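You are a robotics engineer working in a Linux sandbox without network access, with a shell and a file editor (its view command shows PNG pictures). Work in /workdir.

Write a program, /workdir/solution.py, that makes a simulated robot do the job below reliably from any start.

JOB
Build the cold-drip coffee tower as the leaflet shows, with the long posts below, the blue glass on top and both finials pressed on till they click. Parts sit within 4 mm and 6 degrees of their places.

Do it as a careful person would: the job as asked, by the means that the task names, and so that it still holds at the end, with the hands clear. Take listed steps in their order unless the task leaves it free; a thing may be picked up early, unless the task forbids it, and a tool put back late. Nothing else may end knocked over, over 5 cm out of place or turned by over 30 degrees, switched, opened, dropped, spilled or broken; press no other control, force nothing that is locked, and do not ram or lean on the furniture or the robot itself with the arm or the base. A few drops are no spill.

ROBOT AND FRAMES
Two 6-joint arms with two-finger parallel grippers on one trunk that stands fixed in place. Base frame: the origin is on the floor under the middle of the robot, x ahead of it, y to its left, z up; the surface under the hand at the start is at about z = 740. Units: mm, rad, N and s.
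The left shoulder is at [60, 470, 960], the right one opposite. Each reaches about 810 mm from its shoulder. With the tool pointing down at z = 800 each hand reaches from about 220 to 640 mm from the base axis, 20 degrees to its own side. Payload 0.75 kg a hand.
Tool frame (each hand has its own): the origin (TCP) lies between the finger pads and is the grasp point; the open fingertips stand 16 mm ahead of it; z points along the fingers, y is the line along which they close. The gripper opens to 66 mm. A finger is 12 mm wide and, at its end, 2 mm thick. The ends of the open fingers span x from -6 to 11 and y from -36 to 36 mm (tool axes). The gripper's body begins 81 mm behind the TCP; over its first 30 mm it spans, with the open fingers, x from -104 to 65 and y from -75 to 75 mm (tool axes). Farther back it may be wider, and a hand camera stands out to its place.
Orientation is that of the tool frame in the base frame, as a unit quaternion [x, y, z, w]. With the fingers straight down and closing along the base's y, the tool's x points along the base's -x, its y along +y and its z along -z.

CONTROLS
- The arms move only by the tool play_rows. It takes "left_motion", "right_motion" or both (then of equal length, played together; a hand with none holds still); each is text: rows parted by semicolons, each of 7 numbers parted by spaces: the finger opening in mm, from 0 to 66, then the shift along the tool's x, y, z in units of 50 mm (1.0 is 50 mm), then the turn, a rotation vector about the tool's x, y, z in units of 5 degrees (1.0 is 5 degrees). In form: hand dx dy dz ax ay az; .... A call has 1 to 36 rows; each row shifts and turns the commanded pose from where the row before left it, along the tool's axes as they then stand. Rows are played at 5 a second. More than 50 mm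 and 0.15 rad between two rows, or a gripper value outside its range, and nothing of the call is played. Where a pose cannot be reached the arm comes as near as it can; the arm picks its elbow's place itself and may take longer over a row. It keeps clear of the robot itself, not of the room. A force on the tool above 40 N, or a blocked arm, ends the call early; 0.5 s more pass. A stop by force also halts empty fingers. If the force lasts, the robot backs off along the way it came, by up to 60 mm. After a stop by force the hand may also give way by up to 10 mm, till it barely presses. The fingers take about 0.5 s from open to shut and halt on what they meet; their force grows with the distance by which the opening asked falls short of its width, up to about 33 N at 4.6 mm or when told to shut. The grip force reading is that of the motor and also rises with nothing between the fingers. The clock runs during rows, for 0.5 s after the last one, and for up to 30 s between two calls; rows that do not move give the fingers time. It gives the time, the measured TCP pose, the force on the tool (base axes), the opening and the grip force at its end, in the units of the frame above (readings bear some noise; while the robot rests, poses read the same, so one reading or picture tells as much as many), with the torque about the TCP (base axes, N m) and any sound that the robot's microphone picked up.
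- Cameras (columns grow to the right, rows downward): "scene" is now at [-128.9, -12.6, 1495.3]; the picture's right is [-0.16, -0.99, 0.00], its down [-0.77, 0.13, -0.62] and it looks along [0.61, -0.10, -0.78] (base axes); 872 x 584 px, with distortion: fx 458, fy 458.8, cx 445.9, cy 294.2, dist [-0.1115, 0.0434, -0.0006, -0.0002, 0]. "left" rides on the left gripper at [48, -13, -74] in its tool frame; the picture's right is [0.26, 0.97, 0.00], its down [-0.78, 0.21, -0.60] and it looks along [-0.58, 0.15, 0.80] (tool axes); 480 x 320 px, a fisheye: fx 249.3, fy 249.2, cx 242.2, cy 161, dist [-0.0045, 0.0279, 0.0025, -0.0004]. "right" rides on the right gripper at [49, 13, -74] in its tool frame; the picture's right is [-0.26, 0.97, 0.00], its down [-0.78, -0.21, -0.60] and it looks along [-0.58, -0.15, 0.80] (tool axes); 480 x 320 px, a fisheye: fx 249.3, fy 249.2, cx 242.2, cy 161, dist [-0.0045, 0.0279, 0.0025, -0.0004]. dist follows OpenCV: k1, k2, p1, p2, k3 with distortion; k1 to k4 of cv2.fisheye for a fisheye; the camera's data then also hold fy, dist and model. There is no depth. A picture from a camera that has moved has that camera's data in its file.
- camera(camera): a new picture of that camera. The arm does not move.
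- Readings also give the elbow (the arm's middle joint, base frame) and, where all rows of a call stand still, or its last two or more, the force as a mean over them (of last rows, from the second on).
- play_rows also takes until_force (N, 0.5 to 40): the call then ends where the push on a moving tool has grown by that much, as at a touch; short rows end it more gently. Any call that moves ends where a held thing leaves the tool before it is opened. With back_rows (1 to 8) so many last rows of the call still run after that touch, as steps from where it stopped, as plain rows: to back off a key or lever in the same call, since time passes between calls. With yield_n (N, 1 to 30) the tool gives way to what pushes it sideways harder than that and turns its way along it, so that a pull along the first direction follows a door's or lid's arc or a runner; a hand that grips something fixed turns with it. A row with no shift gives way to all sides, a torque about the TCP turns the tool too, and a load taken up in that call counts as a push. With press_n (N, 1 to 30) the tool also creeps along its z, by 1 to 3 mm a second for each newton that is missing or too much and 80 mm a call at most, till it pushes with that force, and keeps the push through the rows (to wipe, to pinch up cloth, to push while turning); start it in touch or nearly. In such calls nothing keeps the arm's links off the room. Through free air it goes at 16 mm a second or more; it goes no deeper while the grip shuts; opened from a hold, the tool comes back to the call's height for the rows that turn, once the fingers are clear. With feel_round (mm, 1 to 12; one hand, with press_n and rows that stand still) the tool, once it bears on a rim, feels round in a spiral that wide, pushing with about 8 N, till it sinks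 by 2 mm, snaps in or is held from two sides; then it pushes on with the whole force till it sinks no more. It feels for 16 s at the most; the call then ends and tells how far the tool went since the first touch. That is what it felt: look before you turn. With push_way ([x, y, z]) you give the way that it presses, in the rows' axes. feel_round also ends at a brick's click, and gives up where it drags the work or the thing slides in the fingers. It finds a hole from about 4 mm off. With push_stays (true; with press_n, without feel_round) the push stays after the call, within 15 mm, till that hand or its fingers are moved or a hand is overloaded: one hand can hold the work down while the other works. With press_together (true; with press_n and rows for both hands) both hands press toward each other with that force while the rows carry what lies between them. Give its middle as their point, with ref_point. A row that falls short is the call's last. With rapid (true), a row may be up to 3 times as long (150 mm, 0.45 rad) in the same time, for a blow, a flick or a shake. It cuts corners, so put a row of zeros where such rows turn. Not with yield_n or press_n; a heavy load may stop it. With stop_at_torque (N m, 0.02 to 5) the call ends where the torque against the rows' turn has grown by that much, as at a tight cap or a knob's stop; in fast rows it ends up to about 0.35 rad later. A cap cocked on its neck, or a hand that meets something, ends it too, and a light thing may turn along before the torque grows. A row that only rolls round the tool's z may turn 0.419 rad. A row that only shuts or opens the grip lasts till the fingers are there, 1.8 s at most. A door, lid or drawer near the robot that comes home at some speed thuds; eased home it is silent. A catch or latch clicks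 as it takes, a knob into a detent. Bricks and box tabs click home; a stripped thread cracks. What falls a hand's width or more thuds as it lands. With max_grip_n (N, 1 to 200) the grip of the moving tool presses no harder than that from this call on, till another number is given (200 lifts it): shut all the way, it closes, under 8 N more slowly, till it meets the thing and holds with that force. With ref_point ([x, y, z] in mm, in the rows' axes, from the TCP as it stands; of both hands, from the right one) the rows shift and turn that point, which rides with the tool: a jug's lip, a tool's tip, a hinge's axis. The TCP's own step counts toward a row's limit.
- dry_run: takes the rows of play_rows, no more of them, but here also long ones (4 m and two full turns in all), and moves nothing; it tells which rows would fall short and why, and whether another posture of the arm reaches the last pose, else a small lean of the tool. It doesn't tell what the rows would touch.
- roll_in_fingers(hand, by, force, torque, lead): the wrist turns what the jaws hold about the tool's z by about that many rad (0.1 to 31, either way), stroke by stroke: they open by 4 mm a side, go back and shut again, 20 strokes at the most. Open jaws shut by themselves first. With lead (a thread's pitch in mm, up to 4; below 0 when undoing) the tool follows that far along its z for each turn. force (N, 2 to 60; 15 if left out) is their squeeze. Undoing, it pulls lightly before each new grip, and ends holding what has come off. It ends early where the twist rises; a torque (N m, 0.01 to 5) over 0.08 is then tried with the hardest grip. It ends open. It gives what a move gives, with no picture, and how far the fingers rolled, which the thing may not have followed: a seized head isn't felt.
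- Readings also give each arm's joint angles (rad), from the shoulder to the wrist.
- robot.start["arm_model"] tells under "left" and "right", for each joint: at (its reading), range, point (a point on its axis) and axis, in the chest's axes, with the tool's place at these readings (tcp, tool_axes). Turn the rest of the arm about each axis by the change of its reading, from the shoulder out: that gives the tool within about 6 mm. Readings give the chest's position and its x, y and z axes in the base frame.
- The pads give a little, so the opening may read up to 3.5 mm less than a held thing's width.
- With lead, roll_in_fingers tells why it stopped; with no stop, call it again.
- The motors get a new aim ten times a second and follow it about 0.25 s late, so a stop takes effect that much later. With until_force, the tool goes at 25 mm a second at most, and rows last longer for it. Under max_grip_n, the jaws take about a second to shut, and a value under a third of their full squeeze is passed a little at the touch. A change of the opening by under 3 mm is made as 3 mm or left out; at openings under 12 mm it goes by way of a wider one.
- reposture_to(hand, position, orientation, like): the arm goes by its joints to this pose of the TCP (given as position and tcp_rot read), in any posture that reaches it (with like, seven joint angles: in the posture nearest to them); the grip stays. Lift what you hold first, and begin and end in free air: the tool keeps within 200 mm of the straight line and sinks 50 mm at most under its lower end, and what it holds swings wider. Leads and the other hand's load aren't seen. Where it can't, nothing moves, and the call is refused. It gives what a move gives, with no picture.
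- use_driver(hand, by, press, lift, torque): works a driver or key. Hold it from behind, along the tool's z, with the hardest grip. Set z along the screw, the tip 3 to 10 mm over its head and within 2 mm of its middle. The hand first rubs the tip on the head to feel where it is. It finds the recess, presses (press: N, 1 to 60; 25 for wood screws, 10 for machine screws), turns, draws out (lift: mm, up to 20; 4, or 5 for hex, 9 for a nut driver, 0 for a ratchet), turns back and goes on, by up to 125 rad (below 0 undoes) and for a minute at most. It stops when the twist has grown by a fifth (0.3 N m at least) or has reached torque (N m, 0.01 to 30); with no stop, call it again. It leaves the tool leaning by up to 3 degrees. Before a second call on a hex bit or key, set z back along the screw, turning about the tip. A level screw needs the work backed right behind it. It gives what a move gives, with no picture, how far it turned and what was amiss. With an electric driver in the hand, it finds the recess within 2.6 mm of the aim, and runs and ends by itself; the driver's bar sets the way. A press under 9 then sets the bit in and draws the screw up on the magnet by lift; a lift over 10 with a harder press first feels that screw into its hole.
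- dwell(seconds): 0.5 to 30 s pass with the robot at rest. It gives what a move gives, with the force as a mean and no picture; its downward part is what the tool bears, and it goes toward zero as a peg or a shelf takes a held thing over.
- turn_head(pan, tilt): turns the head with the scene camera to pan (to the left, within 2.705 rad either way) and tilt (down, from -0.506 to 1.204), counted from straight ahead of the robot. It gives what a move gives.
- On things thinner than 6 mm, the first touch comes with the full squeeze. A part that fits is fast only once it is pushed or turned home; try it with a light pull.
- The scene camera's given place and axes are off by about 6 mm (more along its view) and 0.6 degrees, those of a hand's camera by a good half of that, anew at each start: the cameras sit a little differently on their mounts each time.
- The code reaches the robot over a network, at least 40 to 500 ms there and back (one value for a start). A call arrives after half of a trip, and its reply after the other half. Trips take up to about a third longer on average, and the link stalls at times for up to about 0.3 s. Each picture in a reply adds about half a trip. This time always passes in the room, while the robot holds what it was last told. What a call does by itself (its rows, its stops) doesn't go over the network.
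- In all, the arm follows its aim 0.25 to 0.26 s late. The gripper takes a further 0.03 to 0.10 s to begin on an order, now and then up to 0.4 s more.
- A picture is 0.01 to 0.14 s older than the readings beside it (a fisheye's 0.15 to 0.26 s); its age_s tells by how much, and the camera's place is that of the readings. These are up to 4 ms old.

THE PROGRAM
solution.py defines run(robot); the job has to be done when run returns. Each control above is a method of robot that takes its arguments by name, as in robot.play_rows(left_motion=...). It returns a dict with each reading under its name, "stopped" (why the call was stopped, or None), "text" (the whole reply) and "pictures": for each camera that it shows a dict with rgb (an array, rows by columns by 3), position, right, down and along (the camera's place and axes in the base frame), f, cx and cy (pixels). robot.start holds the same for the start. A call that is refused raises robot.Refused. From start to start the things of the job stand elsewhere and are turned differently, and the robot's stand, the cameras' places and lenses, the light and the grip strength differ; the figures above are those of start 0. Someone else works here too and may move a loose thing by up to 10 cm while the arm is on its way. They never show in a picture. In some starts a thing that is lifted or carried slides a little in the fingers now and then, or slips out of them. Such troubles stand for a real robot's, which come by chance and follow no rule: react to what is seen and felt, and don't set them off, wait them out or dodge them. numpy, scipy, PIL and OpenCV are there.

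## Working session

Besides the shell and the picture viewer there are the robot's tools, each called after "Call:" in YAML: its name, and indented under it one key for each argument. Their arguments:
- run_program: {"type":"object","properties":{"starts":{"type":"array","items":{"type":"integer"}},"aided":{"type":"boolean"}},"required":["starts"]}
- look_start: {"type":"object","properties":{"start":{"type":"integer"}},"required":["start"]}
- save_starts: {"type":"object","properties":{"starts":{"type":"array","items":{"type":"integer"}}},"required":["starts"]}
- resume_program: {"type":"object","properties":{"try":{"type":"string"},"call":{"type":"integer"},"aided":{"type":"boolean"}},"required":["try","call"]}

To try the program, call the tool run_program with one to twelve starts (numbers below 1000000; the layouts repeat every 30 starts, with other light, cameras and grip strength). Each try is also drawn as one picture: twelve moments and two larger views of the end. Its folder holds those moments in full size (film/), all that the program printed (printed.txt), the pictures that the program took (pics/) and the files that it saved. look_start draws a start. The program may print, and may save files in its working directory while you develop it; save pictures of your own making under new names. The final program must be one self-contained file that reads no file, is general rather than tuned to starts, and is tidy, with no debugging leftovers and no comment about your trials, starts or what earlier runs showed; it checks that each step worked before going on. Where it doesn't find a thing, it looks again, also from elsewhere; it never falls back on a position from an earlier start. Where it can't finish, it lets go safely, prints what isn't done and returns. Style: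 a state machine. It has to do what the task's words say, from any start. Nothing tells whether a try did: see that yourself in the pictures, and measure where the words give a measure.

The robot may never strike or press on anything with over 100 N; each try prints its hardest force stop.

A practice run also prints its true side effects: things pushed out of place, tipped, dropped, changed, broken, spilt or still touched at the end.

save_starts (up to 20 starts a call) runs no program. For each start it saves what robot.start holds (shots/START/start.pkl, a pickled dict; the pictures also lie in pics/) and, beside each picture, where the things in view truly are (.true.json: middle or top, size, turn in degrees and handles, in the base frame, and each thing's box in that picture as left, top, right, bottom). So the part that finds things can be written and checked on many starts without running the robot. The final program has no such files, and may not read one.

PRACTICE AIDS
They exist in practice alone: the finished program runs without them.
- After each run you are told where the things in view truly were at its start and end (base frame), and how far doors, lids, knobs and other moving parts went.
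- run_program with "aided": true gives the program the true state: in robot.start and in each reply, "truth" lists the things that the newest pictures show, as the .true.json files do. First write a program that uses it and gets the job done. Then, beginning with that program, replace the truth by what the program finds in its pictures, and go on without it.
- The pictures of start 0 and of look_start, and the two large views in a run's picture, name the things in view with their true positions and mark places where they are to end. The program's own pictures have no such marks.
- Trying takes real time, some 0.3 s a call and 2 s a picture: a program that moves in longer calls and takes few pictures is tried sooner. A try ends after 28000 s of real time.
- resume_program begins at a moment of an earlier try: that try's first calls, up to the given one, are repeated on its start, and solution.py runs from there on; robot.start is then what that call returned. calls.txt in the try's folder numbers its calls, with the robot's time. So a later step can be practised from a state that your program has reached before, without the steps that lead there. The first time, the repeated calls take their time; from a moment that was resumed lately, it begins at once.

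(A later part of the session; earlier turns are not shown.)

```bash
cd /workdir; cat src/45_world.py
```

```text
# ---------------------------------------------------------------- seeing

FEW_POINTS = 12      # with fewer outline points in view, a picture tells nothing about a body
AGREES = 0.42        # share of a body's outline that has to be found for the body to count as seen


def on_table(shift, turn_angle=0.0):
    return np.array([shift, shift, 0, 0, 0, turn_angle])


def anyhow(shift, turn_angle):
    return np.array([shift] * 3 + [turn_angle] * 3)


class World:
    """The arms, cameras and parts, and the fitting of their models to pictures."""

    def __init__(self, start):
        self.belief = Belief()
        self.random = np.random.default_rng(0)
        self.arms = [Arm(name, self.belief, start) for name in ("left", "right")]
        self.head = HeadCamera(self.belief)
        self.parts = [Part(kind, self.belief) for kind in (
            "base", "board", "long post", "long post", "short post", "short post", "bridge", "bridge", "blue glass",
            "carafe", "amber glass", "lid", "finial", "finial", "filter")]
        self.base, self.board = self.parts[:2]
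        self.floor = TABLE + 170                  # until the parts are known, keep above them all
        self.backdrop = np.array([[2000.0, 0, 0]])
        self.bare_table = None

    def read(self, reply, moved):
        for arm in self.arms:
            arm.read(reply)
        self.belief.forget(moved.slop)
        self.belief.loosen(moved.slop, SLOP)
        self.belief.loosen(moved.offsets, 0.2 * SLOP)

    def other(self, arm):
        return self.arms[arm is self.arms[0]]

    def bodies(self):
        return [part for part in self.parts if part.known] + [finger for arm in self.arms for finger in arm.fingers]

    def screens(self, camera):
        """Balls that stand for whatever of the arms may hide things from this camera."""
        count = len(LINK_RADII)
        return np.vstack([arm.balls(arm.q, arm.opening)[:count + len(HAND_BALLS) * (arm.camera is not camera)]
                          for arm in self.arms])

    def open_view(self, camera, picture):
        view = View(picture)
        camera.register(view)
        view.pose = camera.pose
        view.balance(np.array([225.0, 222.0, 215.0]) if camera.white is None else camera.white)
        camera.white = view.white
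        return view

    def outlines(self, view, camera, wanted, step=3.0):
        bodies = self.bodies()
        view.pose = camera.pose
        return Outlines(view, [(body.shape, body.pose) for body in bodies],
                        [bodies.index(body) for body in wanted], self.screens(camera), step)

    def jump(self, view, camera, wanted, slot):
        """Moves one slot of the belief, within its spread, to where the wanted bodies match the colours best."""
        values, vectors = np.linalg.eigh(self.belief.cov[slot, slot])
        root = vectors * np.sqrt(np.maximum(values, 0))
        lines, bodies, own = self.outlines(view, camera, wanted, 4.0), self.bodies(), camera.motion()
        if len(lines.owner) < FEW_POINTS:
            return
        chosen = np.arange(0, len(lines.owner), 1 + len(lines.owner) // 250)
        motions = {number: (bodies[number].motion() - own)[:, slot] @ root for number in set(lines.owner)}
        rates = np.array([lines.rates[i] @ motions[lines.owner[i]] for i in chosen])
        sizes, vectors = np.linalg.eigh(np.einsum("pik,pil->kl", rates, rates) / len(chosen))
        sizes = np.sqrt(np.maximum(sizes, 1e-9))
        if sizes.max() < 1.5:
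            return
        rates, best, spread = rates @ vectors, np.zeros(len(sizes)), 1.3 * sizes.max()
        for count in (1500, 500, 300, 200, 200):
            tries = best + self.random.normal(size=(count, len(sizes))) * np.minimum(1.3, spread / sizes) * (sizes > 0.7)
            tries[0] = best
            score = lines.match(view, chosen, (rates @ tries.T).transpose(2, 0, 1), min(spread / 2, 8))
            best = tries[(score - 0.004 * (tries ** 2).sum(1)).argmax()]
            if spread < 1.5:
                break
            spread /= 2.8
        self.belief.mean[slot] += root @ vectors @ best

    def evidence(self, view, camera, wanted, reach):
        """What the edges near the outlines say about the belief, and for each body in view the share found."""
        lines, bodies, own = self.outlines(view, camera, wanted), self.bodies(), camera.motion()
        offsets, quality = lines.search(view, reach)
        size = len(self.belief.mean)
        information, pull, shares = np.zeros((size, size)), np.zeros(size), {}
        for number in np.unique(lines.owner):
            body, mine = bodies[number], lines.owner == number
            if mine.sum() < FEW_POINTS:
                continue
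            miss, trust = offsets[mine], lines.trust[mine]
            shares[body] = np.average((np.abs(miss) < 0.45 * reach + 0.2) & (quality[mine] > 0.2), weights=trust)
            middle = lines.world[mine].mean(0)
            rates = np.c_[np.einsum("pi,pik->pk", lines.normal[mine], lines.rates[mine]) @ lever(middle), 1 + 0 * miss]
            scale = 0.3 * reach
            weights = trust * quality[mine] / (1 + (miss / scale) ** 2) / scale ** 2 * 0.5
            shift = 0.08 + 0.12 * length(middle - view.pose.p) / view.focal[0]
            fault = np.square(np.r_[anyhow(shift, 0.1 * shift / 30), 0.3])
            local = rates.T @ (rates * weights[:, None])
            damping = np.linalg.inv(np.eye(7) + local * fault)
            motion = lever(-middle) @ (body.motion() - own)
            information += motion.T @ (damping @ local)[:6, :6] @ motion
            pull += motion.T @ (damping @ rates.T @ (weights * miss))[:6]
        return information, pull, shares

    def fit(self, view, camera, wanted=None):
        """Updates the belief from a view; tells for each body in it the share of its outline that was found."""
        belief, wanted = self.belief, list(self.bodies() if wanted is None else wanted)
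        prior, cov, shares = belief.mean.copy(), belief.cov, {}
        own = [finger for finger in wanted if finger.kind == "finger" and finger.arm.camera is camera]
        if own:
            self.jump(view, camera, own, camera.error)
        self.jump(view, camera, [body for body in wanted if body not in own and body.slot], camera.slot)
        for body in wanted:
            if body.slot and self.spread(body, view) > 1.2:
                self.jump(view, camera, [body], body.slot)
        for reach, least in ((4.5, 0.3), (3, 0.35), (2, AGREES), (2, AGREES)):
            information, pull, found = self.evidence(view, camera, wanted, reach)
            shares.update(found)
            if min(found.values(), default=1) < least:
                wanted = [body for body in wanted if found.get(body, 1) >= least]
                information, pull, _ = self.evidence(view, camera, wanted, reach)
            cov = np.linalg.solve(np.eye(len(prior)) + belief.cov @ information, belief.cov)
            belief.mean = prior + cov @ (pull + information @ (belief.mean - prior))
        belief.cov = (cov + cov.T) / 2
        view.pose = camera.pose
        return shares

    def spread(self, part, view):
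        """Roughly how many pixels the part may be off by its own uncertainty."""
        sigmas = np.sqrt(np.abs(np.diag(self.belief.cov)[part.slot]))
        return ((sigmas[:3].max() + sigmas[3:].max() * part.shape.reach) * view.focal[0]
                / length(part.pose.out(part.shape.middle) - view.pose.p))

    def likely_places(self, part, view, camera, rests, area):
        """Poses on the table where the picture has the part's colours in a patch of its size, the best first."""
        (x0, y0), (x1, y1) = area
        shape, step = part.shape, 3.0 if part.shape.reach < 45 else 5.0
        spots = np.stack(np.meshgrid(np.arange(x0, x1, step), np.arange(y0, y1, step), [0.0]), -1).reshape(-1, 3)
        colours = view.odds[..., shape.stuffs].sum(-1)
        middles = spots + rests[0].out(shape.middle)
        pixels = view.pixels(middles)
        size = shape.reach * view.focal[0] / (1.3 * (view.pose.p[2] - TABLE))
        near, around = (view.sample(cv2.blur(colours, (int(k * size) | 1,) * 2), pixels) for k in (1.2, 4))
        keep = np.flatnonzero(view.shows(pixels, -10) & (near > 0.1))
        keep = keep[~screened(view.pose.p, middles[keep] + 10 * UP, self.screens(camera) * (1, 1, 1, 0.8))]
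        if not len(keep):
            return
        spots, probes, scores = spots[keep], shape.skin[self.random.choice(len(shape.skin), 60)], []
        for rest in rests:
            pixels = view.pixels(spots[:, None] + rest.out(probes))
            scores.append(np.where(view.shows(pixels), view.sample(colours, pixels), 0.3).mean(1) - around[keep])
        scores = np.array(scores)
        taken = [other.pose.out(other.shape.skin) for other in self.parts if other.known and other is not part]
        taken = cKDTree(np.vstack(taken + [np.zeros((1, 3))]))
        while scores.max() > 0.2:
            r, s = np.unravel_index(scores.argmax(), scores.shape)
            pose = rests[r].shifted(spots[s])
            alike = [np.trace(rest.R.T @ pose.R) > 2.5 for rest in rests]
            scores[np.ix_(alike, np.linalg.norm(spots - spots[s], axis=1) < 0.3 * shape.reach + 8)] = 0
            if (taken.query(pose.out(probes), distance_upper_bound=4)[0] < 4).mean() < 0.08:
                yield pose

    def find(self, part, view, camera, rests, area):
        """Searches a view for the part in one of the resting poses; on success the belief holds it there."""
        belief, best = self.belief, (0.6, None)
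        before = belief.mean.copy(), belief.cov.copy(), part.anchor, part.carrier
        for _, pose in zip(range(8), self.likely_places(part, view, camera, rests, area)):
            part.put(pose, on_table(5, 0.1 * (len(rests) > 1)))
            share = self.fit(view, camera, [part]).get(part, 0)
            if share > best[0]:
                best = share, part.pose
            belief.mean, belief.cov, part.anchor, part.carrier = before[0].copy(), before[1].copy(), *before[2:]
            if share > 0.8:
                break
        view.pose = camera.pose
        if best[1] is not None:
            part.put(best[1], on_table(5, 0.05 * (len(rests) > 1)))
        return best[1] is not None

    def map_table(self, view):
        """Finds from the head's view where the table is bare, and where the leaflet and the wall begin."""
        grid = np.stack(np.meshgrid(np.arange(180, 1000, 5.0), np.arange(-750, 600, 5.0), [TABLE]), -1)[:, :, 0]
        points, eye = grid.reshape(-1, 3), view.pose.p
        pixels = view.pixels(points)
        parts = [(part.shape, part.pose) for part in self.parts if part.known]
        covered = np.isfinite(cast_all(parts, eye, unit(points - eye))[0]) | screened(eye, points, self.screens(self.head))
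        covered, white, shown = (a.reshape(grid.shape[:2]).astype(np.uint8) for a in (
            covered, view.sample(view.odds[..., TOP] + view.odds[..., STEEL], pixels) > 0.5, view.shows(pixels)))
        covered = cv2.dilate(covered, np.ones((5, 5)))
        strange = cv2.morphologyEx((1 - white) & (1 - covered) & shown, cv2.MORPH_CLOSE, np.ones((13, 13)))
        strange = cv2.morphologyEx(strange, cv2.MORPH_OPEN, np.ones((15, 15)))
        foot = grid[(strange > cv2.erode(strange, np.ones((3, 3)))) & (grid[..., 0] > 480) & (grid[..., 1] > -640)
                    & (grid[..., 1] < 300)][::2]
        self.backdrop = np.vstack([self.backdrop] + [foot + (0.25 * z - 10, 0, z) for z in range(0, 280, 12)])
        bare = cv2.erode((white | covered) & shown & (1 - strange), np.ones((7, 7)), borderValue=0) > 0
        self.bare_table = grid[::2, ::2][(bare & (grid[..., 0] > 255) & (grid[..., 0] < 640))[::2, ::2]]
        self.floor = TABLE
```

```bash
cd /workdir; cat src/50_plan.py src/55_drive.py
```

```text
# ---------------------------------------------------------------- planning

DEGREE = np.pi / 180
SIGHT = unit(np.array([-0.40, -0.08, 0.91]))      # where the right hand's camera sees past the open fingers


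class Style:
    """How a kind of part is handled.

    height and width tell where the pads take it, opening how wide they come; entry is how far above
    its seat it may first touch, and play how far to the side it may then be off.
    """

    def __init__(self, height, width, opening, entry, play, pitch=20, slant=0):
        self.height, self.width, self.opening, self.entry, self.play = height, width, opening, entry, play
        self.pitch, self.slant = pitch * DEGREE, slant * DEGREE


STYLES = {
    "carafe": Style(40, 57, WIDE, 7, 1.5, pitch=30, slant=50),
    "long post": Style(88, 19, 36, PIN, 0.9, pitch=30),
    "short post": Style(56, 19, 36, TENON - BRIDGE, 0.9, pitch=30),
    "bridge": Style(12.5, 28, 44, TENON, 0.9, pitch=15),
    "amber glass": Style(46, 55, WIDE, FOOT, 1.2, pitch=30, slant=50),
    "blue glass": Style(60, 58, WIDE, FOOT, 1.2, pitch=30, slant=50),
    "filter": Style(62, 13, 32, 56, 1.5),
    "finial": Style(18, 21, 40, TENON - BRIDGE, 0.8),
    "lid": Style(26, 17, 36, 8, 1.0),
}


class Hold:
    """A way to hold a part: the tool's pose in the part's frame, and how much it is to be avoided."""

    def __init__(self, style, point, yaw, pitch, width=None, cost=0.0):
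        axes = heading(yaw, pitch)
        self.tool = Pose(np.asarray(point) - axes @ PAD, axes)
        self.width = width or style.width
        self.opening = min(WIDE, style.opening - style.width + self.width)
        self.cost = cost + ((pitch - style.pitch) / 0.55) ** 2
        self.back = -heading(yaw, max(pitch, style.slant))[:, 2]


def holds_of(kind):
    style = STYLES[kind]
    if kind != "bridge":
        return [Hold(style, (0, 0, style.height), 0, pitch) for pitch in np.arange(0, 81, 10) * DEGREE]
    holds = []
    for pitch in np.arange(0, 46, 15) * DEGREE:
        for flip in (0, np.pi):
            holds.append(Hold(style, (50, 0, style.height), flip, pitch))
            for angle in np.array([50, 90, 130]) * DEGREE:
                point = 29.7 * np.cos(angle), 29.7 * np.sin(angle), style.height
                holds.append(Hold(style, point, angle + flip + np.pi / 2, pitch, 11.8, 1.5 + 3 * pitch))
    return holds


def spins_of(kind):
    """The turns about its own axis that leave a part looking the same."""
    return [Pose(R=about_z(a)) for a in np.arange(0, 360, 180 if kind == "bridge" else 12) * DEGREE]


def strain(q):
    """How awkward a posture is: wrist rolled far, elbow nearly straight or wrist nearly straight."""
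    return ((q[3] / 1.1) ** 2 + (q[5] / 1.7) ** 2 + (max(0, 1.0 - q[2]) / 0.3) ** 2
            + (max(0, 0.45 - abs(q[4])) / 0.2) ** 2 + 0.5 * (q[4] < 0))


class Room:
    """The free space around one arm as things stand."""

    def __init__(self, world, arm, touched=(), other=None):
        """touched: parts that the fingers may touch; other: balls of the other arm, if not where it is now."""
        self.arm = arm
        skins = {part: part.pose.out(part.shape.skin) for part in world.parts if part.known and part is not arm.held}
        self.things = cKDTree(np.vstack([world.backdrop, *skins.values()]))
        self.untouched = cKDTree(np.vstack([world.backdrop] + [s for part, s in skins.items() if part not in touched]))
        partner = world.other(arm)
        self.other = partner.balls(partner.q, partner.opening) if other is None else other
        self.floor = world.floor
        self.load = np.zeros((0, 3))
        if arm.held:
            skin = arm.held.shape.skin
            self.load = arm.held.local.out(skin[::1 + len(skin) // 60])

    def clearance(self, q, opening, loaded=False):
        """By how much the nearest piece of the arm, and of its load if asked, is farther from harm than it must be."""
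        balls = self.arm.balls(q, opening)
        links, hand = len(LINK_RADII), len(LINK_RADII) + len(HAND_BALLS)
        if loaded and len(self.load):
            balls = np.vstack([balls, np.c_[self.arm.tool(q).out(self.load), np.full(len(self.load), 3)]])
        centres, radii = balls[:, :3], balls[:, 3]
        x, y, z = centres.T
        gaps = np.r_[self.things.query(centres[:hand], distance_upper_bound=130)[0] - 8,
                     self.untouched.query(centres[hand:], distance_upper_bound=100)[0] - 2]
        ground = np.where(y > 570, TABLE + 180, np.where(y < -670, TABLE + 100, self.floor))
        gaps = np.minimum(gaps, z - ground - 6 * (np.arange(len(z)) < hand))
        gaps = np.minimum(gaps, np.hypot(np.maximum(x - DECK_FRONT, 0), np.maximum(z - DECK_TOP, 0)) - 10)
        column = np.hypot(np.hypot(x - 60, np.abs(y) - 470), np.maximum(z - 950, 0)) - 85
        gaps[links:] = np.minimum(gaps, column)[links:]
        for others, first in ((self.other, 0), (balls[:3], links)):
            apart = np.linalg.norm(centres[first:, None] - others[:, :3], axis=2) - others[:, 3]
            gaps[first:] = np.minimum(gaps[first:], apart.min(1, initial=999) - 15)
        return float((gaps - radii).min())

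    def free(self, a, b, opening, margin):
        """Whether the joints can go evenly from a to b; the margin may be as small as it is at either end."""
        count = 2 + int(np.abs(b - a) @ (600, 600, 450, 200, 220, 100) / 25)
        ends = [self.clearance(q, opening, True) for q in (a, b)]
        for t in sorted(np.linspace(0, 1, count)[1:-1], key=lambda t: abs(t - 0.5)):
            need = min(margin, ends[0] + 10 * t * count - 8, ends[1] + 10 * (1 - t) * count - 8)
            if self.clearance(a + t * (b - a), opening, True) < need:
                return False
        return True

    def raised(self, q, rise):
        """The posture with the hand higher, and drawn in as far as the reach demands."""
        pose = self.arm.tool(q)
        inward = unit((self.arm.shoulder - pose.p) * (1, 1, 0))
        for draw in (0, 0.3, 0.6, 1):
            result = self.arm.joints(pose.shifted(rise * (UP + draw * inward)), q)
            if result is not None and result[2] > min(q[2], 0.7):
                return result
        return q

    def route(self, goal, opening, random, margin=18):
        """Postures by which to reach the goal, or None."""
        start = self.arm.q
        rises = sorted(((a, b) for a in (0, 50, 110, 190) for b in (0, 50, 110, 190)), key=sum)
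        ways = [[start, self.raised(start, a), self.raised(goal, b), goal] for a, b in rises]
        for _ in range(60):
            way = ways[random.integers(len(rises))]
            via = (way[1] + way[2]) / 2 + random.normal(size=6) * (0.3, 0.3, 0.3, 0.2, 0.2, 0.2) + (0, -0.3, 0.1, 0, 0, 0)
            ways.append(way[:2] + [np.clip(via, *LIMITS)] + way[2:])
        for way in ways:
            least = min(margin, *(self.clearance(q, opening, True) - 1 for q in (start, goal)))
            if (all(self.clearance(q, opening, True) >= least for q in way[1:-1])
                    and all(self.free(a, b, opening, margin) for a, b in zip(way[::-1], way[-2::-1]))):
                return way[1:]
        return None

    def stance(self, pose, kind, tool, opening, offsets):
        """The best turn of a part about its axis for the tool to be at it, and shifted by each offset from there.

        tool is the tool's pose in the part's frame; offsets gives, for the part's turned pose, shifts in the base frame.
        Returns (cost, the part's turned pose), or None.
        """
        options = []
        for spin in spins_of(kind):
            turned = pose * spin
            q = self.arm.joints(turned * tool)
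            if q is not None and abs(q[3]) < 1.45:
                options.append((strain(q), turned, q))
        best = None
        for cost, turned, q in sorted(options, key=lambda option: option[0]):
            if best and cost > best[0]:
                break
            postures = [q] + [self.arm.joints((turned * tool).shifted(shift), q) for shift in offsets(turned)]
            if any(p is None or p[4] * q[4] < 0 or abs(p[4]) < 0.15 or abs(p[3]) > 1.55 for p in postures):
                continue
            gaps = [self.clearance(p, opening) for p in postures]
            cost = max(map(strain, postures)) + (max(0, 20 - min(gaps[1:])) / 14) ** 2
            if min(gaps) > -0.5 and (not best or cost < best[0]):
                best = cost, turned
        return best


class Planner:
    """Chooses arms, holds, resting places and viewpoints."""

    def __init__(self, world):
        self.world = world

    def room(self, arm, touched=()):
        """The room of an arm, supposing that the other one makes way."""
        return Room(self.world, arm, touched, np.zeros((0, 4)))

    def taking(self, room, part, hold):
        rise = 25 + 15 * (part.carrier is not None)
        return room.stance(part.pose, part.kind, hold.tool, hold.opening,
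                           lambda turned: (55 * turned.R @ hold.back, 25 * turned.R @ hold.back, rise * UP))

    def setting(self, room, kind, tool, opening, seat):
        rise = STYLES[kind].entry
        return room.stance(seat, kind, tool, opening, lambda turned: ((rise + 22) * UP, rise * UP))

    def transfer(self, part, seat):
        """The cheapest way to bring a part to a seat: (cost, arm, hold, where to set it down), or None.

        Where no hold suits both ends, the part is first set down on the table, to be taken anew.
        """
        holds, takings, settings = holds_of(part.kind), {}, {}
        rooms = {arm: self.room(arm, [part]) for arm in self.world.arms}
        for arm, room in rooms.items():
            for hold in holds:
                for found, table in ((self.taking(room, part, hold), takings),
                                     (self.setting(room, part.kind, hold.tool, hold.opening, seat), settings)):
                    if found:
                        table[arm, hold] = found[0] + hold.cost / 2
        plans = [(takings[key] + settings[key], *key, seat) for key in takings if key in settings]
        if takings and settings and min((plan[0] for plan in plans), default=99) > RELAY + min(settings.values()):
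            first, second = (sorted(table, key=table.get)[:4] for table in (takings, settings))
            for spot in self.resting_places(part, first[0][0], second[0][0]):
                ends = [min(((table[arm, hold] + hold.cost / 2 + found[0], arm, hold) for arm, hold in keys
                             if (found := self.setting(rooms[arm], part.kind, hold.tool, hold.opening, spot))),
                            key=lambda end: end[0], default=None)
                        for keys, table in ((first, takings), (second, settings))]
                if all(ends):
                    plans.append((RELAY + 0.5 * ends[0][0] + 0.8 * ends[1][0], *ends[0][1:], spot))
        return min(plans, key=lambda plan: plan[0], default=None)

    def resting_places(self, part, giver, taker):
        """A few free places on the table that suit both arms."""
        world = self.world
        others = cKDTree(np.vstack([world.backdrop] + [other.pose.out(other.shape.skin) for other in world.parts
                                                       if other.known and other is not part])[:, :2])
        footprint = part.shape.skin[:: 1 + len(part.shape.skin) // 40] * (1, 1, 0)
        places = []
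        for yaw in np.arange(0, 180, 45 if part.kind == "bridge" else 180) * DEGREE:
            points = world.bare_table[:, None] + footprint @ about_z(yaw).T
            gaps = others.query(points[..., :2])[0].min(1)
            overhang = cKDTree(world.bare_table).query(points)[0].max(1)
            costs = (np.maximum(0, 85 - gaps) / 25) ** 2 + 99 * ((gaps < 28) | (overhang > 25))
            for arm in (giver, taker):
                costs += ((np.linalg.norm((world.bare_table - arm.shoulder)[:, :2], axis=1) - 500) / 120) ** 2
            for _ in range(2 if part.kind == "bridge" else 5):
                best = costs.argmin()
                if costs[best] < 99:
                    places.append(Pose(world.bare_table[best], about_z(yaw)))
                costs[np.linalg.norm(world.bare_table - world.bare_table[best], axis=1) < 60] = 99
        return places

    def viewpoints(self, room, points, distance, pitch, across=None, margin=20):
        """Postures from which the arm's camera sees the points, the best first; across is another line of sight."""
        arm, middle, options = room.arm, np.mean(points, 0), []
        for swing in np.arange(-75, 76, 15) * DEGREE:
            for lean in np.arange(-20, 61, 10) * DEGREE:
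                axes = heading(arm.bearing(middle) + swing, lean)
                sight = axes @ (SIGHT * (1, arm.side, 1))
                for far in distance * np.array([1, 1.25, 1.55, 2]):
                    q = arm.joints(Pose(middle - far * sight - axes @ arm.camera.mount.p, axes))
                    if q is not None and abs(q[3]) < 1.45:
                        cost = 0.4 * strain(q) + ((lean - pitch) / 0.35) ** 2 + 3 * (far / distance - 1)
                        if across is not None:
                            cost += 4 * (unit(sight[:2]) @ unit(across[:2])) ** 2
                        options.append((cost, q, middle - far * sight))
        found = []
        things = [(part.shape, part.pose) for part in self.world.parts if part.known and not part.carrier in self.world.arms]
        for cost, q, eye in sorted(options, key=lambda option: option[0]):
            if len(found) >= 5 and cost > min(c for c, _ in found) or len(found) > 40:
                break
            if room.clearance(q, WIDE) > margin:
                far = np.linalg.norm(points - eye, axis=1)
                hidden = screened(eye, points, room.other) | (cast_all(things, eye, unit(points - eye))[0] < far - 25)
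                found.append((cost + 10 * hidden.mean(), q))
        return [q for _, q in sorted(found, key=lambda option: option[0])]


RELAY = 5.0      # what an extra stop on the table counts for, in units of strain

# ---------------------------------------------------------------- moving

class Trouble(Exception):
    """A step went otherwise than planned."""


class Servo:
    """Plays joint paths of one arm, leading each joint by the friction that holds it back."""

    def __init__(self, robot, world, arm):
        self.robot, self.world, self.arm = robot, world, arm
        self.aim = arm.read_pose
        self.grip = min(WIDE, arm.opening)
        self.way = np.zeros(6)
        self.lead = np.array([[-0.002, -0.021, -0.007, -0.003, -0.005, -0.003], [0.002, 0.006, 0.007, 0.003, 0.005, 0.003]])
        self.reply = {}

    def send(self, poses, **options):
        """Plays commanded poses; tells why they were cut short, if they were."""
        for first in range(0, len(poses), 36):
            rows = []
            for pose in poses[first:first + 36]:
                step = self.aim.inverse() * pose
                rows.append(" ".join(f"{v:.4f}" for v in (self.grip, *step.p / 50, *turn_vector(step.R) / (5 * DEGREE))))
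                self.aim = pose
            self.reply = self.robot.play_rows(**{self.arm.name + "_motion": ";".join(rows)}, **options)
            self.world.read(self.reply, self.arm)
            halt = self.reply.get("stopped") or next((key for key in self.reply if "out of reach" in key), None)
            if halt or options.keys() & {"press_n", "yield_n"}:
                self.aim, self.way = self.arm.read_pose, np.zeros(6)
            if halt:
                return halt
        return None

    def follow(self, postures, stride=40.0, learn=True, still=1, **options):
        """Goes through the postures at up to stride millimetres a row, easing in and out."""
        path = [self.arm.q]
        for q in postures:
            path.extend(np.linspace(path[-1], q, 2 + int(np.abs(q - path[-1]).max() / 0.03))[1:])
        path = np.array(path)
        tools = [self.arm.ideal(q)[0] for q in path]
        steps = np.abs([a.twist_to(b) for a, b in zip(tools, tools[1:])])
        rows = np.r_[0, np.cumsum(np.max([np.linalg.norm(steps[:, :3], axis=1) / stride,
                                          np.linalg.norm(steps[:, 3:], axis=1) / 0.11,
                                          np.abs(np.diff(path, axis=0)).max(1) / 0.2], 0) + 1e-9)]
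        pace = np.ones(int(rows[-1] + 1.9) + (rows[-1] > 4))
        pace[[0, -1]] = 0.5
        poses, last = [], path[0]
        for mark in np.cumsum(pace) / pace.sum() * rows[-1]:
            q = np.array([np.interp(mark, rows, joint) for joint in path.T])
            self.way = np.clip(self.way + (q - last) / 0.0008, -1, 1)
            share = (1 + self.way) / 2
            poses.append(self.arm.ideal(q + (1 - share) * self.lead[0] + share * self.lead[1])[0])
            last = q
        halt = self.send(within_limits(self.aim, poses) + poses[-1:] * still, **options)
        if learn and not halt and abs(last[4]) > 0.2:
            miss = np.clip(last - self.arm.q, -0.012, 0.012)
            self.lead += miss * (0.2 + 0.35 * np.array([1 - share, share]))
        return halt

    def line(self, *targets, **options):
        """Takes the tool along straight lines through the target poses."""
        postures, pose = [self.arm.q], self.arm.pose
        for target in targets:
            twist = pose.twist_to(target)
            for t in np.linspace(0, 1, 2 + int(length(twist[:3]) / 8 + length(twist[3:]) / 0.05))[1:]:
                postures.append(self.arm.joints(pose.nudged(t * twist), postures[-1]))
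                if postures[-1] is None:
                    raise Trouble(f"the {self.arm.name} arm cannot reach along its way")
            pose = target
        return self.follow(postures[1:], **options)

    def fingers(self, opening, **options):
        self.grip = opening
        return self.send([self.aim] * 2, **options)


def within_limits(start, poses):
    """The poses with others put between them where one row could not bridge the gap."""
    result = []
    for pose in poses:
        twist = start.twist_to(pose)
        count = 1 + int(max(length(twist[:3]) / 49, length(twist[3:]) / 0.147))
        result += [start.nudged(twist * k / count) for k in range(1, count)] + [pose]
        start = pose
    return result
```

```bash
cd /workdir; cat dev/lib.py dev/common.py dev/t3.py dev/t4.py dev/t5.py; cat dev/e5.py; cat tab.py; python3 tab.py; ls runs runs/012*; ls shots/0 shots/0/pics
```

```text
import glob,pickle,json,os,sys,time
_src=''.join(open(f).read() for f in sorted(glob.glob('/workdir/src/*.py')))
open('/tmp/allsrc.py','w').write(_src)
exec(compile(_src,'/tmp/allsrc.py','exec'))
exec(open('/workdir/dev/common.py').read())
cv2.setNumThreads(1)
def start_truth(s):
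    s%=30;T=[]
    for c in('scene','left','right'):
        for t in json.load(open(f'/workdir/shots/{s}/pics/000_{c}.true.json'))['things']:
            if not any(u['name']==t['name'] and u['centre']==t['centre'] for u in T): T.append(t)
    return T
def start_of(s): return pickle.load(open(f'/workdir/shots/{s}/start.pkl','rb'))
def truth_bodies(T):
    return [(NAMES[t['name']],Pose([*t['centre'][:2],740+RACK*(t['foot_top_z'][0]>745)],about_z(np.radians(t['yaw'])))) for t in T if t['name'] in NAMES]
def truth_world(s,start=None):
    w=World(start or start_of(s))
    for k,p in truth_bodies(start_truth(s)):
        P=[x for x in w.parts if x.kind==k and not x.known]
        if P: P[0].put(p,on_table(.4,.006))
    return w
def grid(ims,cols,path='/workdir/pics/a.png'):
    ims=list(ims)
    h=max(i.shape[0] for i in ims);w=max(i.shape[1] for i in ims)
    ims=[cv2.copyMakeBorder(i,0,h-i.shape[0],0,w-i.shape[1],0) for i in ims]
    while len(ims)%cols: ims.append(ims[0]*0)
    cv2.imwrite(path,np.vstack([np.hstack(ims[i:i+cols]) for i in range(0,len(ims),cols)]))
np.set_printoptions(precision=2,suppress=True,linewidth=200)
NAMES={'iron tower base':'base','long post':'long post','short post':'short post','wooden bridge':'bridge','small carafe':'carafe','amber brewing glass':'amber glass','stemmed filter':'filter','blue water glass':'blue glass','wooden lid':'lid','brass finial':'finial','peg board':'board'}
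def overlay(w,view,cam,sc=2,text=''):
    o=w.outlines(view,cam,w.bodies());res,q=o.search(view,2) if len(o.owner) else ([],[])
    im=cv2.resize(np.clip(255*(view.rgb[...,::-1]/255)**.8,0,255).astype(np.uint8),None,fx=sc,fy=sc,interpolation=cv2.INTER_CUBIC)
    for i,p in enumerate(o.pixels):
        c=(0,255,0) if abs(res[i])<1.1 and q[i]>.2 else (0,0,255)
        cv2.circle(im,tuple(np.rint(((p+.5)*sc-.5)*4).astype(int)),3,c,-1,cv2.LINE_AA,2)
    if cam.name!='scene': im=im[::-1,::-1].copy()
    cv2.putText(im,text,(3,14),0,.5,(255,0,255),1)
    return im
def fmt(sh): return ' '.join('%s:%d'%(b.kind[:5].replace(' ',''),v*100) for b,v in sh.items())
from lib import *
for s in map(int,sys.argv[1:]):
    L=pickle.load(open(f'../runs/010_start{s}/log.pkl','rb'));w=truth_world(s,L['start']);ims=[]
    cams={c.name:c for c in [w.head]+[a.camera for a in w.arms]};al=[];t0=time.time()
    for l in L['log']:
        if l['kind']!='pic':continue
        for a in w.arms:
            a.read(l['r']);w.belief.forget(a.slop);w.belief.loosen(a.slop,SLOP)
        c=cams[l['c']];v=w.open_view(c,l['pic']);p0=v.pose;sh=w.fit(v,c);al+=sh.values()
        if l['n']<30 or min(sh.values())<.3: print(l['n'],c.name,p0.twist_to(v.pose)*[1,1,1,1e3,1e3,1e3],v.white,fmt(sh))
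        ims.append(overlay(w,v,c,1,str(l['n'])))
    print(s,'mean',np.mean(al),'t',(time.time()-t0)/len(ims))
    for a in w.arms: print(w.belief.mean[a.offsets]*1e3,a.camera.local.p,a.pad)
    grid(ims[1:13],4)
from lib import *
from multiprocessing import Pool
AREA=((185,-640),(790,480))
def rests(kind):
    n={'base':(18,np.pi),'bridge':(24,np.pi),'board':(48,2*np.pi)}.get(kind,(1,1))
    return [Pose((0,0,TABLE),about_z(a)) for a in np.arange(n[0])*n[1]/n[0]]
def job(s):
    st=start_of(s);w=World(st);c=w.head;v=w.open_view(c,st['pictures']['scene']);t0=time.time();T=truth_bodies(start_truth(s));o=[]
    for p in w.parts:
        if 'post' in p.kind: continue
        if p is w.board: p.shape=SHAPES['full board']
        ok=w.find(p,v,c,rests(p.kind),AREA)
        if p is w.board:
            p.shape=SHAPES['board']
            if ok:
                for q,x in zip(w.parts[2:6],PEGS): q.put(p.pose*Pose((x,0,RACK)),on_table(.3),p)
    sh=w.fit(v,c,[p for p in w.parts if p.known])
    for p in w.parts:
        if 'post' in p.kind: continue
        ts=[t for k,t in T if k==p.kind]
        if not p.known: o.append('MISS '+p.kind);continue
        if not ts: o.append('(%s?)'%p.kind);continue
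        t=min(ts,key=lambda t:length(t.p-p.pose.p));e=length(t.p-p.pose.p);a=abs(wrap((t.yaw-p.pose.yaw)*(1 if p is w.board else 2)))*(p.kind in('base','board','bridge'))
        if e>25 or a>.15: o.append('WRONG %s %s %.0f %.2f'%(p.kind,p.pose.p,e,sh.get(p,-1)))
    cv2.imwrite(f'/tmp/f{s}.png',overlay(w,v,c,1,str(s))[60:480,100:800])
    return '%d t%.0f %s'%(s,time.time()-t0,o)
if __name__=='__main__':
    print('\n'.join(Pool(2).map(job,list(map(int,sys.argv[1:])) or range(30),1)))
from lib import *
ims=[]
for s in (0,3,8,21):
    L=pickle.load(open(f'../runs/010_start{s}/log.pkl','rb'));w=truth_world(s,L['start'])
    l=[l for l in L['log'] if l['kind']=='pic'][0]
    for a in w.arms:a.read(l['r'])
    v=w.open_view(w.head,l['pic']);w.fit(v,w.head);w.map_table(v);im=overlay(w,v,w.head,1)
    for p in v.pixels(w.backdrop[1:]): cv2.circle(im,tuple(p.astype(int)),0,(255,0,0),-1)
    for p in v.pixels(w.bare_table): cv2.circle(im,tuple(p.astype(int)),0,(255,0,255),-1)
    ims.append(im[:480]);print(len(w.backdrop),w.backdrop[:,0].min(),[t['centre'] for t in l['truth'] if 'leaf' in t['name']])
grid(ims,2)
def main(d,robot):
    h='right'
    d.goj('left',[330,100,1000],ori(-40,20),quiet=True)
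    d.goj(h,[300,-200,950],ori(0,0),quiet=True)
    def dry(ps):
        r=robot.dry_run(right_motion=';'.join(torows(d.cmd[h],ps,66)));return r
    r=dry([(np.array([x,-150,950.]),ori(0,0)) for x in (250,200)]+[(np.array([100,-150,z]),ori(0,0)) for z in range(950,800,-10)]);d.pr(r['text'][:1500])
    for yaw in (0,90):
        r=dry([(np.array([300,-150,760.]),ori(yaw,0))]+[(np.array([x,-150,760.]),ori(yaw,0)) for x in range(290,150,-5)]);d.pr(yaw,r['text'][:700])
    r=dry([(np.array([330,y,1000.]),ori(40,20)) for y in range(-200,100,10)]);d.pr('arms',r['text'][:700])
    for z in (900,1000):
        r=dry([(np.array([x,-470,z]),ori(0,0)) for x in range(400,100,-10)]);d.pr('self',z,r['text'][:700])
    r=dry([(np.array([x,-470,770]),ori(0,45)) for x in range(550,200,-10)]);d.pr('self45',r['text'][:700])
    d.pr({k:v for k,v in r.items() if k!='text'})
    d.goj(h,[420,-150,950],ori(100,40),quiet=True);d.goj('left',[330,400,1000],ori(0,20),quiet=True)
    d.goj(h,[300,-100,900],ori(110,40),quiet=True,wait=2);d.pic(h)
    d.goj('left',[300,100,1000],ori(-80,60),quiet=True,wait=2);d.pic('left')
    d.pr({k:v for k,v in d.log[-1]['pic'].items() if k!='rgb'},d.log[-1]['pic']['along'].tolist())
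import json,pickle,numpy as np,cv2
for s in range(30):
    th={}
    T=json.load(open(f'shots/{s}/pics/000_scene.true.json'))['things']
    d=pickle.load(open(f'shots/{s}/start.pkl','rb'))
    print('== ',s,'L',d['left_position'],'R',d['right_position'],'head',d['head pan, tilt'],'chest',d['chest position'], d['pictures']['scene']['position'], len(T))
    print('   ',' | '.join(f"{t['name'].split()[-1] if 'post' not in t['name'] and 'glass' not in t['name'] else t['name'].split()[0]} {t['centre'][0]:.0f},{t['centre'][1]:.0f},{t['yaw']:.0f}" for t in T), T[0]['foot_top_z'])
ims=[cv2.imread(f'shots/{s}/pics/000_scene.png') for s in range(30)]
for k in range(0,30,6):
    m=np.vstack([np.hstack(ims[k+2*i:k+2*i+2]) for i in range(3)])
    cv2.imwrite(f'pics/m{k}.png',m)
==  0 L [286.1, 38.4, 1055.8] R [451.1, -278.2, 983.2] head [-0.161, 0.902] chest [-0.1, -0.0, 960.0] [-128.9  -12.6 1495.3] 16
    base 537,-104,97 | long 537,229,-92 | short 533,129,-92 | bridge 295,121,-94 | long 535,179,-92 | short 531,79,-92 | bridge 416,105,-71 | carafe 397,-294,38 | amber 386,-93,-8 | filter 268,-141,-63 | blue 509,-544,-85 | lid 609,-340,-76 | finial 302,-371,13 | finial 291,-248,138 | leaflet 790,-384,-94 | board 534,154,-92 [740.0, 778.0]
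==  1 L [340.2, 242.7, 1025.2] R [341.7, -84.4, 977.1] head [-0.01, 0.836] chest [-0.1, -0.1, 959.8] [-1.2420e+02 -8.0000e-01  1.5007e+03] 15
    base 538,94,-157 | long 592,385,-71 | short 625,291,-71 | bridge 322,333,105 | long 608,338,-71 | short 641,243,-71 | bridge 481,331,-85 | carafe 608,-275,-179 | amber 386,-134,-14 | filter 441,-325,101 | blue 581,-86,-54 | lid 363,22,29 | finial 312,157,-140 | finial 455,-89,172 | board 617,314,-71 [740.0, 778.0]
==  2 L [379.4, 643.0, 1051.4] R [388.0, -355.4, 1026.7] head [-0.155, 1.014] chest [0.1, -0.2, 960.0] [-136.   -11.2 1486.9] 16
    base 450,-196,-18 | long 532,155,-84 | short 543,55,-84 | bridge 263,50,-93 | long 538,105,-84 | short 549,6,-84 | bridge 428,84,-87 | carafe 240,-469,84 | amber 540,-321,-90 | filter 628,-129,171 | blue 494,-500,-103 | lid 326,-345,-66 | finial 253,-258,-6 | finial 251,-172,-61 | beaker 345,705,-90 | cone 450,745,-90 [740.0, 778.0]
==  3 L [359.4, 676.0, 1055.6] R [478.3, -327.4, 975.2] head [-0.148, 0.878] chest [0.1, -0.1, 960.0] [-127.4  -11.8 1497.2] 16
    base 464,-76,-99 | long 652,256,-116 | short 609,166,-116 | bridge 305,-99,-79 | long 630,211,-116 | short 587,121,-116 | bridge 390,194,-129 | carafe 414,-465,-100 | amber 560,-432,72 | filter 400,-223,-1 | blue 599,-181,-73 | lid 334,-370,-122 | finial 632,-114,-93 | finial 344,49,-169 | beaker 395,805,-90 | leaflet 794,-349,-87 [740.0, 778.0]
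==  4 L [388.9, 218.6, 987.8] R [327.6, -130.0, 984.8] head [0.024, 0.817] chest [-0.0, -0.1, 959.9] [-123.3    2.1 1502.2] 15
    base 436,-151,-94 | long 407,208,-59 | short 459,122,-59 | bridge 290,-87,-90 | long 433,165,-59 | short 485,79,-59 | bridge 631,153,-64 | carafe 578,-216,96 | amber 515,-503,147 | filter 293,121,4 | blue 344,-324,134 | lid 551,-385,78 | finial 306,240,-98 | finial 331,-208,-173 | board 446,143,-59 [740.0, 778.0]
==  5 L [361.8, 207.1, 1010.5] R [339.4, -94.3, 1003.9] head [-0.171, 0.955] chest [0.1, -0.1, 959.9] [-132.3  -13.  1491.2] 15
    base 395,-21,38 | long 560,210,-73 | short 590,115,-73 | bridge 265,199,-77 | long 575,162,-73 | short 604,67,-73 | bridge 385,245,-99 | carafe 339,-453,122 | amber 409,-291,-44 | filter 299,-304,169 | blue 517,-177,174 | lid 236,-181,-50 | finial 235,39,99 | finial 569,-16,87 | board 582,139,-73 [740.0, 778.0]
==  6 L [350.5, 685.7, 1003.4] R [313.6, -161.9, 1044.7] head [-0.218, 0.909] chest [0.1, 0.1, 959.9] [-130.2  -16.9 1494.7] 16
    base 517,-118,-83 | long 583,222,-74 | short 611,126,-74 | bridge 335,99,92 | long 597,174,-74 | short 625,78,-74 | bridge 466,130,-103 | carafe 490,-378,-179 | amber 650,-160,-139 | filter 374,-98,-67 | blue 643,-253,98 | lid 370,-486,87 | finial 410,-187,80 | finial 529,-313,-113 | beaker 395,755,-90 | auger 390,845,-90 [740.0, 778.0]
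==  7 L [322.5, 143.3, 1006.4] R [376.7, -178.3, 991.4] head [-0.246, 0.82] chest [-0.1, -0.0, 960.1] [-125.8  -20.4 1502. ] 16
    base 550,-36,11 | long 562,240,-99 | short 545,141,-99 | bridge 275,154,-82 | long 553,190,-99 | short 537,92,-99 | bridge 408,201,-83 | carafe 312,-6,89 | amber 562,-194,94 | filter 275,-243,83 | blue 296,-123,50 | lid 546,-366,-119 | finial 459,-229,46 | finial 364,-284,72 | board 549,166,-99 | leaflet 743,-357,-92 [740.0, 778.0]
==  8 L [321.8, 145.8, 1061.3] R [334.8, -109.3, 1000.3] head [0.11, 1.002] chest [0.1, -0.2, 959.9] [-134.7    8.  1487.7] 15
    base 421,-69,-6 | long 483,239,-95 | short 475,140,-95 | bridge 283,296,-125 | long 479,189,-95 | short 471,90,-95 | bridge 603,67,66 | carafe 379,-274,-9 | amber 590,-155,-89 | filter 279,-152,96 | blue 578,-311,-95 | lid 266,-347,-24 | finial 369,123,21 | finial 204,-191,-51 | board 477,165,-95 [740.0, 778.0]
==  9 L [334.8, 109.8, 1018.8] R [374.0, -237.3, 989.1] head [-0.119, 0.859] chest [-0.0, 0.1, 959.9] [-126.    -9.6 1498.7] 15
    base 575,-122,4 | long 711,161,-130 | short 648,84,-130 | bridge 372,84,104 | long 680,122,-130 | short 616,45,-130 | bridge 487,115,-91 | carafe 461,-533,89 | amber 506,-390,50 | filter 485,-242,23 | blue 380,-339,125 | lid 609,-420,-168 | finial 332,-61,170 | finial 458,-2,-171 | board 664,103,-130 [740.0, 778.0]
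==  10 L [354.9, 677.5, 971.0] R [356.2, -217.4, 999.3] head [-0.195, 0.812] chest [0.0, 0.0, 959.9] [-124.5  -16.4 1502.7] 16
    base 577,-231,-67 | long 635,201,-125 | short 578,119,-125 | bridge 375,10,87 | long 606,160,-125 | short 549,78,-125 | bridge 395,262,138 | carafe 501,-393,-82 | amber 379,-377,31 | filter 618,-50,-88 | blue 508,-489,-146 | lid 428,-268,145 | finial 447,-172,-65 | finial 352,-207,-44 | beaker 445,755,-90 | auger 440,845,-90 [740.0, 778.0]
==  11 L [356.3, 678.7, 1022.3] R [375.5, -180.8, 990.1] head [-0.251, 0.963] chest [-0.0, -0.1, 960.1] [-134.1  -18.7 1490.6] 16
    base 609,-75,-180 | long 553,219,-73 | short 583,123,-73 | bridge 299,176,-49 | long 568,171,-73 | short 598,76,-73 | bridge 335,-18,173 | carafe 467,-502,59 | amber 505,-236,93 | filter 342,-212,143 | blue 608,-216,-133 | lid 419,-259,-101 | finial 366,-146,-144 | finial 259,-302,-177 | beaker 395,755,-90 | auger 390,845,-90 [740.0, 778.0]
==  12 L [373.3, 186.7, 1020.3] R [324.9, -138.0, 1062.1] head [-0.351, 1.084] chest [0.0, 0.2, 960.0] [-144.1  -23.  1482. ] 15
    base 527,-82,-175 | long 674,125,-91 | short 672,25,-91 | bridge 342,156,-96 | long 673,75,-91 | short 671,-25,-91 | bridge 502,111,-73 | carafe 384,-283,-5 | amber 621,-405,-112 | filter 355,-106,-95 | blue 436,-415,-90 | lid 527,-236,-102 | finial 342,-12,-35 | finial 591,-273,-99 | board 673,50,-91 [740.0, 778.0]
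==  13 L [401.9, 584.3, 946.5] R [355.4, -424.0, 1035.3] head [-0.08, 0.941] chest [0.2, -0.2, 960.0] [-130.6   -6.2 1492.3] 16
    base 458,-266,-92 | long 558,113,-106 | short 530,17,-106 | bridge 228,123,-94 | long 544,65,-106 | short 517,-31,-106 | bridge 393,145,-92 | carafe 547,-473,98 | amber 312,-219,-85 | filter 237,-357,-131 | blue 589,-344,48 | lid 430,-446,-101 | finial 348,-344,122 | finial 207,-21,132 | beaker 345,755,-90 | cone 450,795,-90 [740.0, 778.0]
==  14 L [348.6, 229.5, 1039.5] R [347.1, -59.6, 980.4] head [-0.035, 1.061] chest [-0.0, -0.1, 960.1] [-135.2   -2.5 1477.5] 15
    base 478,93,-179 | long 422,381,-81 | short 437,282,-81 | bridge 232,328,-85 | long 429,332,-81 | short 445,233,-81 | bridge 334,256,-88 | carafe 400,-335,96 | amber 304,95,-79 | filter 447,-46,180 | blue 276,-143,-43 | lid 213,72,121 | finial 403,-51,-176 | finial 478,-215,-99 | board 433,307,-81 [740.0, 778.0]
==  15 L [341.7, 87.5, 987.5] R [315.7, -158.1, 1081.4] head [-0.173, 0.836] chest [0.0, -0.1, 960.0] [-125.4  -14.3 1500.7] 15
    base 497,-92,-92 | long 635,57,-95 | short 625,-42,-95 | bridge 311,86,69 | long 630,8,-95 | short 621,-92,-95 | bridge 480,153,-82 | carafe 522,-260,-110 | amber 465,-392,-108 | filter 388,-114,-14 | blue 663,-195,78 | lid 348,-346,142 | finial 314,-155,52 | finial 402,-231,-66 | board 628,-17,-95 [740.0, 778.0]
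==  16 L [329.2, 711.6, 1002.0] R [324.8, -136.2, 1009.7] head [-0.016, 0.773] chest [0.0, -0.0, 960.1] [-1.209e+02 -1.300e+00  1.506e+03] 16
    base 492,-4,52 | long 527,291,-59 | short 578,205,-59 | bridge 313,176,-72 | long 553,248,-59 | short 604,162,-59 | bridge 430,210,-90 | carafe 542,-288,177 | amber 537,-198,-116 | filter 317,-265,-33 | blue 396,-428,-129 | lid 437,-204,56 | finial 324,-157,-84 | finial 340,-201,-143 | beaker 395,855,-90 | auger 390,945,-90 [740.0, 778.0]
==  17 L [400.5, 330.3, 999.4] R [336.6, -104.0, 1046.2] head [0.072, 0.977] chest [-0.0, -0.2, 960.0] [-132.9    5.3 1489.6] 15
    base 508,51,33 | long 467,343,-88 | short 471,243,-88 | bridge 265,229,-86 | long 469,293,-88 | short 473,193,-88 | bridge 373,315,-97 | carafe 465,-156,-92 | amber 438,-326,-139 | filter 344,-277,132 | blue 566,-242,-21 | lid 246,91,-91 | finial 335,67,-11 | finial 337,-52,47 | board 470,268,-88 [740.0, 778.0]
==  18 L [339.4, 243.4, 1062.8] R [343.8, -75.2, 979.1] head [0.213, 0.838] chest [-0.1, -0.1, 960.1] [-126.1   17.5 1500.6] 16
    base 485,35,-76 | long 518,354,-58 | short 571,269,-58 | bridge 238,236,-93 | long 544,311,-58 | short 597,226,-58 | bridge 401,305,92 | carafe 436,-174,-53 | amber 230,-104,-159 | filter 294,-230,38 | blue 557,-234,0 | lid 357,-83,-4 | finial 240,79,89 | finial 292,-18,-15 | board 558,290,-58 | leaflet 726,-234,-97 [740.0, 778.0]
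==  19 L [376.6, 328.1, 990.3] R [350.1, -27.3, 953.5] head [-0.007, 1.002] chest [0.0, 0.1, 960.1] [-1.3440e+02 -5.0000e-01  1.4877e+03] 15
    base 521,15,172 | long 532,325,-94 | short 526,226,-94 | bridge 319,366,-77 | long 529,276,-94 | short 522,176,-94 | bridge 430,260,-90 | carafe 531,-200,6 | amber 315,-69,42 | filter 471,-97,-97 | blue 491,-295,47 | lid 372,-167,-33 | finial 366,92,42 | finial 603,222,-11 | board 527,251,-94 [740.0, 778.0]
==  20 L [344.9, 72.4, 1016.0] R [398.5, -311.8, 1040.4] head [-0.18, 0.983] chest [0.0, 0.1, 960.0] [-134.3  -13.2 1489.1] 16
    base 520,-73,4 | long 492,180,-70 | short 527,86,-70 | bridge 248,11,-84 | long 510,133,-70 | short 544,40,-70 | bridge 392,146,-82 | carafe 345,-353,38 | amber 623,-211,-28 | filter 425,-295,166 | blue 501,-399,-161 | lid 374,-516,153 | finial 462,-188,24 | finial 312,-204,14 | board 518,110,-70 | leaflet 727,-487,-89 [740.0, 778.0]
==  21 L [356.5, 218.0, 1058.5] R [335.2, -107.4, 983.6] head [-0.017, 0.833] chest [-0.0, 0.0, 959.9] [-1.2410e+02 -1.4000e+00  1.5009e+03] 15
    base 557,-35,4 | long 512,257,-81 | short 527,159,-81 | bridge 308,206,-97 | long 519,208,-81 | short 535,109,-81 | bridge 415,190,-93 | carafe 516,-216,-77 | amber 371,-195,-124 | filter 293,-135,-75 | blue 522,-372,180 | lid 338,41,-14 | finial 617,72,-74 | finial 343,-104,96 | board 523,183,-81 [740.0, 778.0]
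==  22 L [274.5, 91.5, 1077.2] R [327.4, -130.1, 987.4] head [-0.314, 0.794] chest [0.2, -0.1, 960.0] [-126.1  -26.3 1504.1] 15
    base 383,-144,1 | long 517,204,-88 | short 520,104,-88 | bridge 312,151,-95 | long 518,154,-88 | short 522,54,-88 | bridge 417,81,-86 | carafe 481,-353,119 | amber 330,-426,169 | filter 540,-126,-159 | blue 619,-380,-129 | lid 298,-255,74 | finial 588,42,-119 | finial 648,-138,30 | board 519,129,-88 [740.0, 778.0]
==  23 L [378.4, 175.5, 984.7] R [314.2, -161.1, 1070.9] head [0.012, 1.049] chest [-0.0, -0.1, 959.9] [-1.3750e+02  9.0000e-01  1.4844e+03] 15
    base 468,-77,176 | long 520,177,-68 | short 557,84,-68 | bridge 265,67,-73 | long 539,130,-68 | short 576,38,-68 | bridge 396,127,-77 | carafe 510,-323,-6 | amber 634,-146,-18 | filter 433,-290,-152 | blue 473,-197,-121 | lid 236,-190,-115 | finial 233,247,4 | finial 338,-319,33 | board 548,107,-68 [740.0, 778.0]
==  24 L [377.5, 300.6, 1076.1] R [343.4, -78.9, 1013.8] head [0.01, 0.833] chest [-0.0, 0.1, 959.9] [-1.240e+02  8.000e-01  1.501e+03] 15
    base 528,23,0 | long 559,324,-120 | short 509,237,-120 | bridge 256,276,77 | long 534,280,-120 | short 484,194,-120 | bridge 389,248,-90 | carafe 277,-403,-140 | amber 272,-266,-117 | filter 255,83,-180 | blue 320,-47,-16 | lid 531,-242,132 | finial 393,-7,7 | finial 351,78,163 | board 522,259,-120 [740.0, 778.0]
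==  25 L [337.1, 703.9, 1037.4] R [316.4, -156.3, 1073.3] head [-0.183, 1.037] chest [0.1, -0.0, 959.9] [-137.8  -12.8 1485.3] 16
    base 431,-98,-108 | long 545,268,-97 | short 534,169,-97 | bridge 246,135,96 | long 539,218,-97 | short 528,119,-97 | bridge 375,207,-93 | carafe 267,-175,-22 | amber 341,-368,-126 | filter 420,-263,105 | blue 466,-333,-1 | lid 558,-344,96 | finial 318,8,143 | finial 557,-53,142 | beaker 345,805,-90 | cone 450,845,-90 [740.0, 778.0]
==  26 L [386.9, 621.9, 942.3] R [397.2, -324.0, 1066.3] head [-0.216, 0.916] chest [0.1, 0.0, 960.1] [-130.7  -16.7 1494.1] 16
    base 569,-275,-67 | long 578,87,-102 | short 557,-11,-102 | bridge 327,102,-76 | long 568,38,-102 | short 547,-60,-102 | bridge 440,46,91 | carafe 387,-522,-95 | amber 300,-434,132 | filter 322,-88,-119 | blue 563,-458,-75 | lid 414,-144,-20 | finial 294,-334,93 | finial 514,-126,-74 | beaker 395,655,-90 | auger 390,745,-90 [740.0, 778.0]
==  27 L [435.0, 352.3, 1020.3] R [284.1, -47.9, 1027.2] head [0.021, 0.888] chest [-0.2, 0.1, 960.0] [-127.2    1.7 1496.4] 15
    base 542,124,0 | long 682,378,-91 | short 681,278,-91 | bridge 355,233,68 | long 682,328,-91 | short 680,228,-91 | bridge 531,339,72 | carafe 641,-129,-112 | amber 568,-225,145 | filter 345,-132,-78 | blue 620,-2,179 | lid 420,-68,85 | finial 376,17,-105 | finial 505,-21,-119 | board 681,303,-91 [740.0, 778.0]
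==  28 L [430.7, 250.6, 983.7] R [341.8, -85.9, 1012.7] head [-0.077, 1.084] chest [-0.1, 0.1, 959.8] [-140.3   -5.2 1482. ] 16
    base 450,1,-90 | long 430,295,-90 | short 430,195,-90 | bridge 252,205,12 | long 430,245,-90 | short 430,145,-90 | bridge 650,168,103 | carafe 431,-358,-112 | amber 397,-197,132 | filter 266,-72,-18 | blue 222,-316,-28 | lid 283,-203,-177 | finial 214,26,132 | finial 470,-260,-33 | board 430,220,-90 | leaflet 655,-234,-82 [740.0, 778.0]
==  29 L [329.5, 126.3, 1003.8] R [338.1, -97.8, 986.4] head [-0.15, 0.833] chest [-0.0, 0.2, 960.0] [-125.   -12.3 1500.9] 15
    base 424,-117,-80 | long 524,234,-108 | short 493,139,-108 | bridge 280,210,-91 | long 509,187,-108 | short 477,92,-108 | bridge 379,190,-93 | carafe 255,-334,-106 | amber 559,-199,0 | filter 304,59,-87 | blue 460,-435,60 | lid 276,-133,-157 | finial 567,-85,-44 | finial 569,-263,-136 | board 501,163,-108 [740.0, 778.0]
runs:
002_start1
004_start0
005_start0
006_start0
007_start0
008_start0
009_start0
010_start0
010_start21
010_start3
010_start8
011_start0
011_start5
012_start8

runs/012_start8:
calls.txt
film
film.png
log.pkl
out.txt
pics
printed.txt
solution.py
v006_right_.png
v008_left_.png
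shots/0:
pics
start.pkl

shots/0/pics:
000_left.json
000_left.png
000_left.true.json
000_right.json
000_right.png
000_right.true.json
000_scene.json
000_scene.png
000_scene.true.json
```

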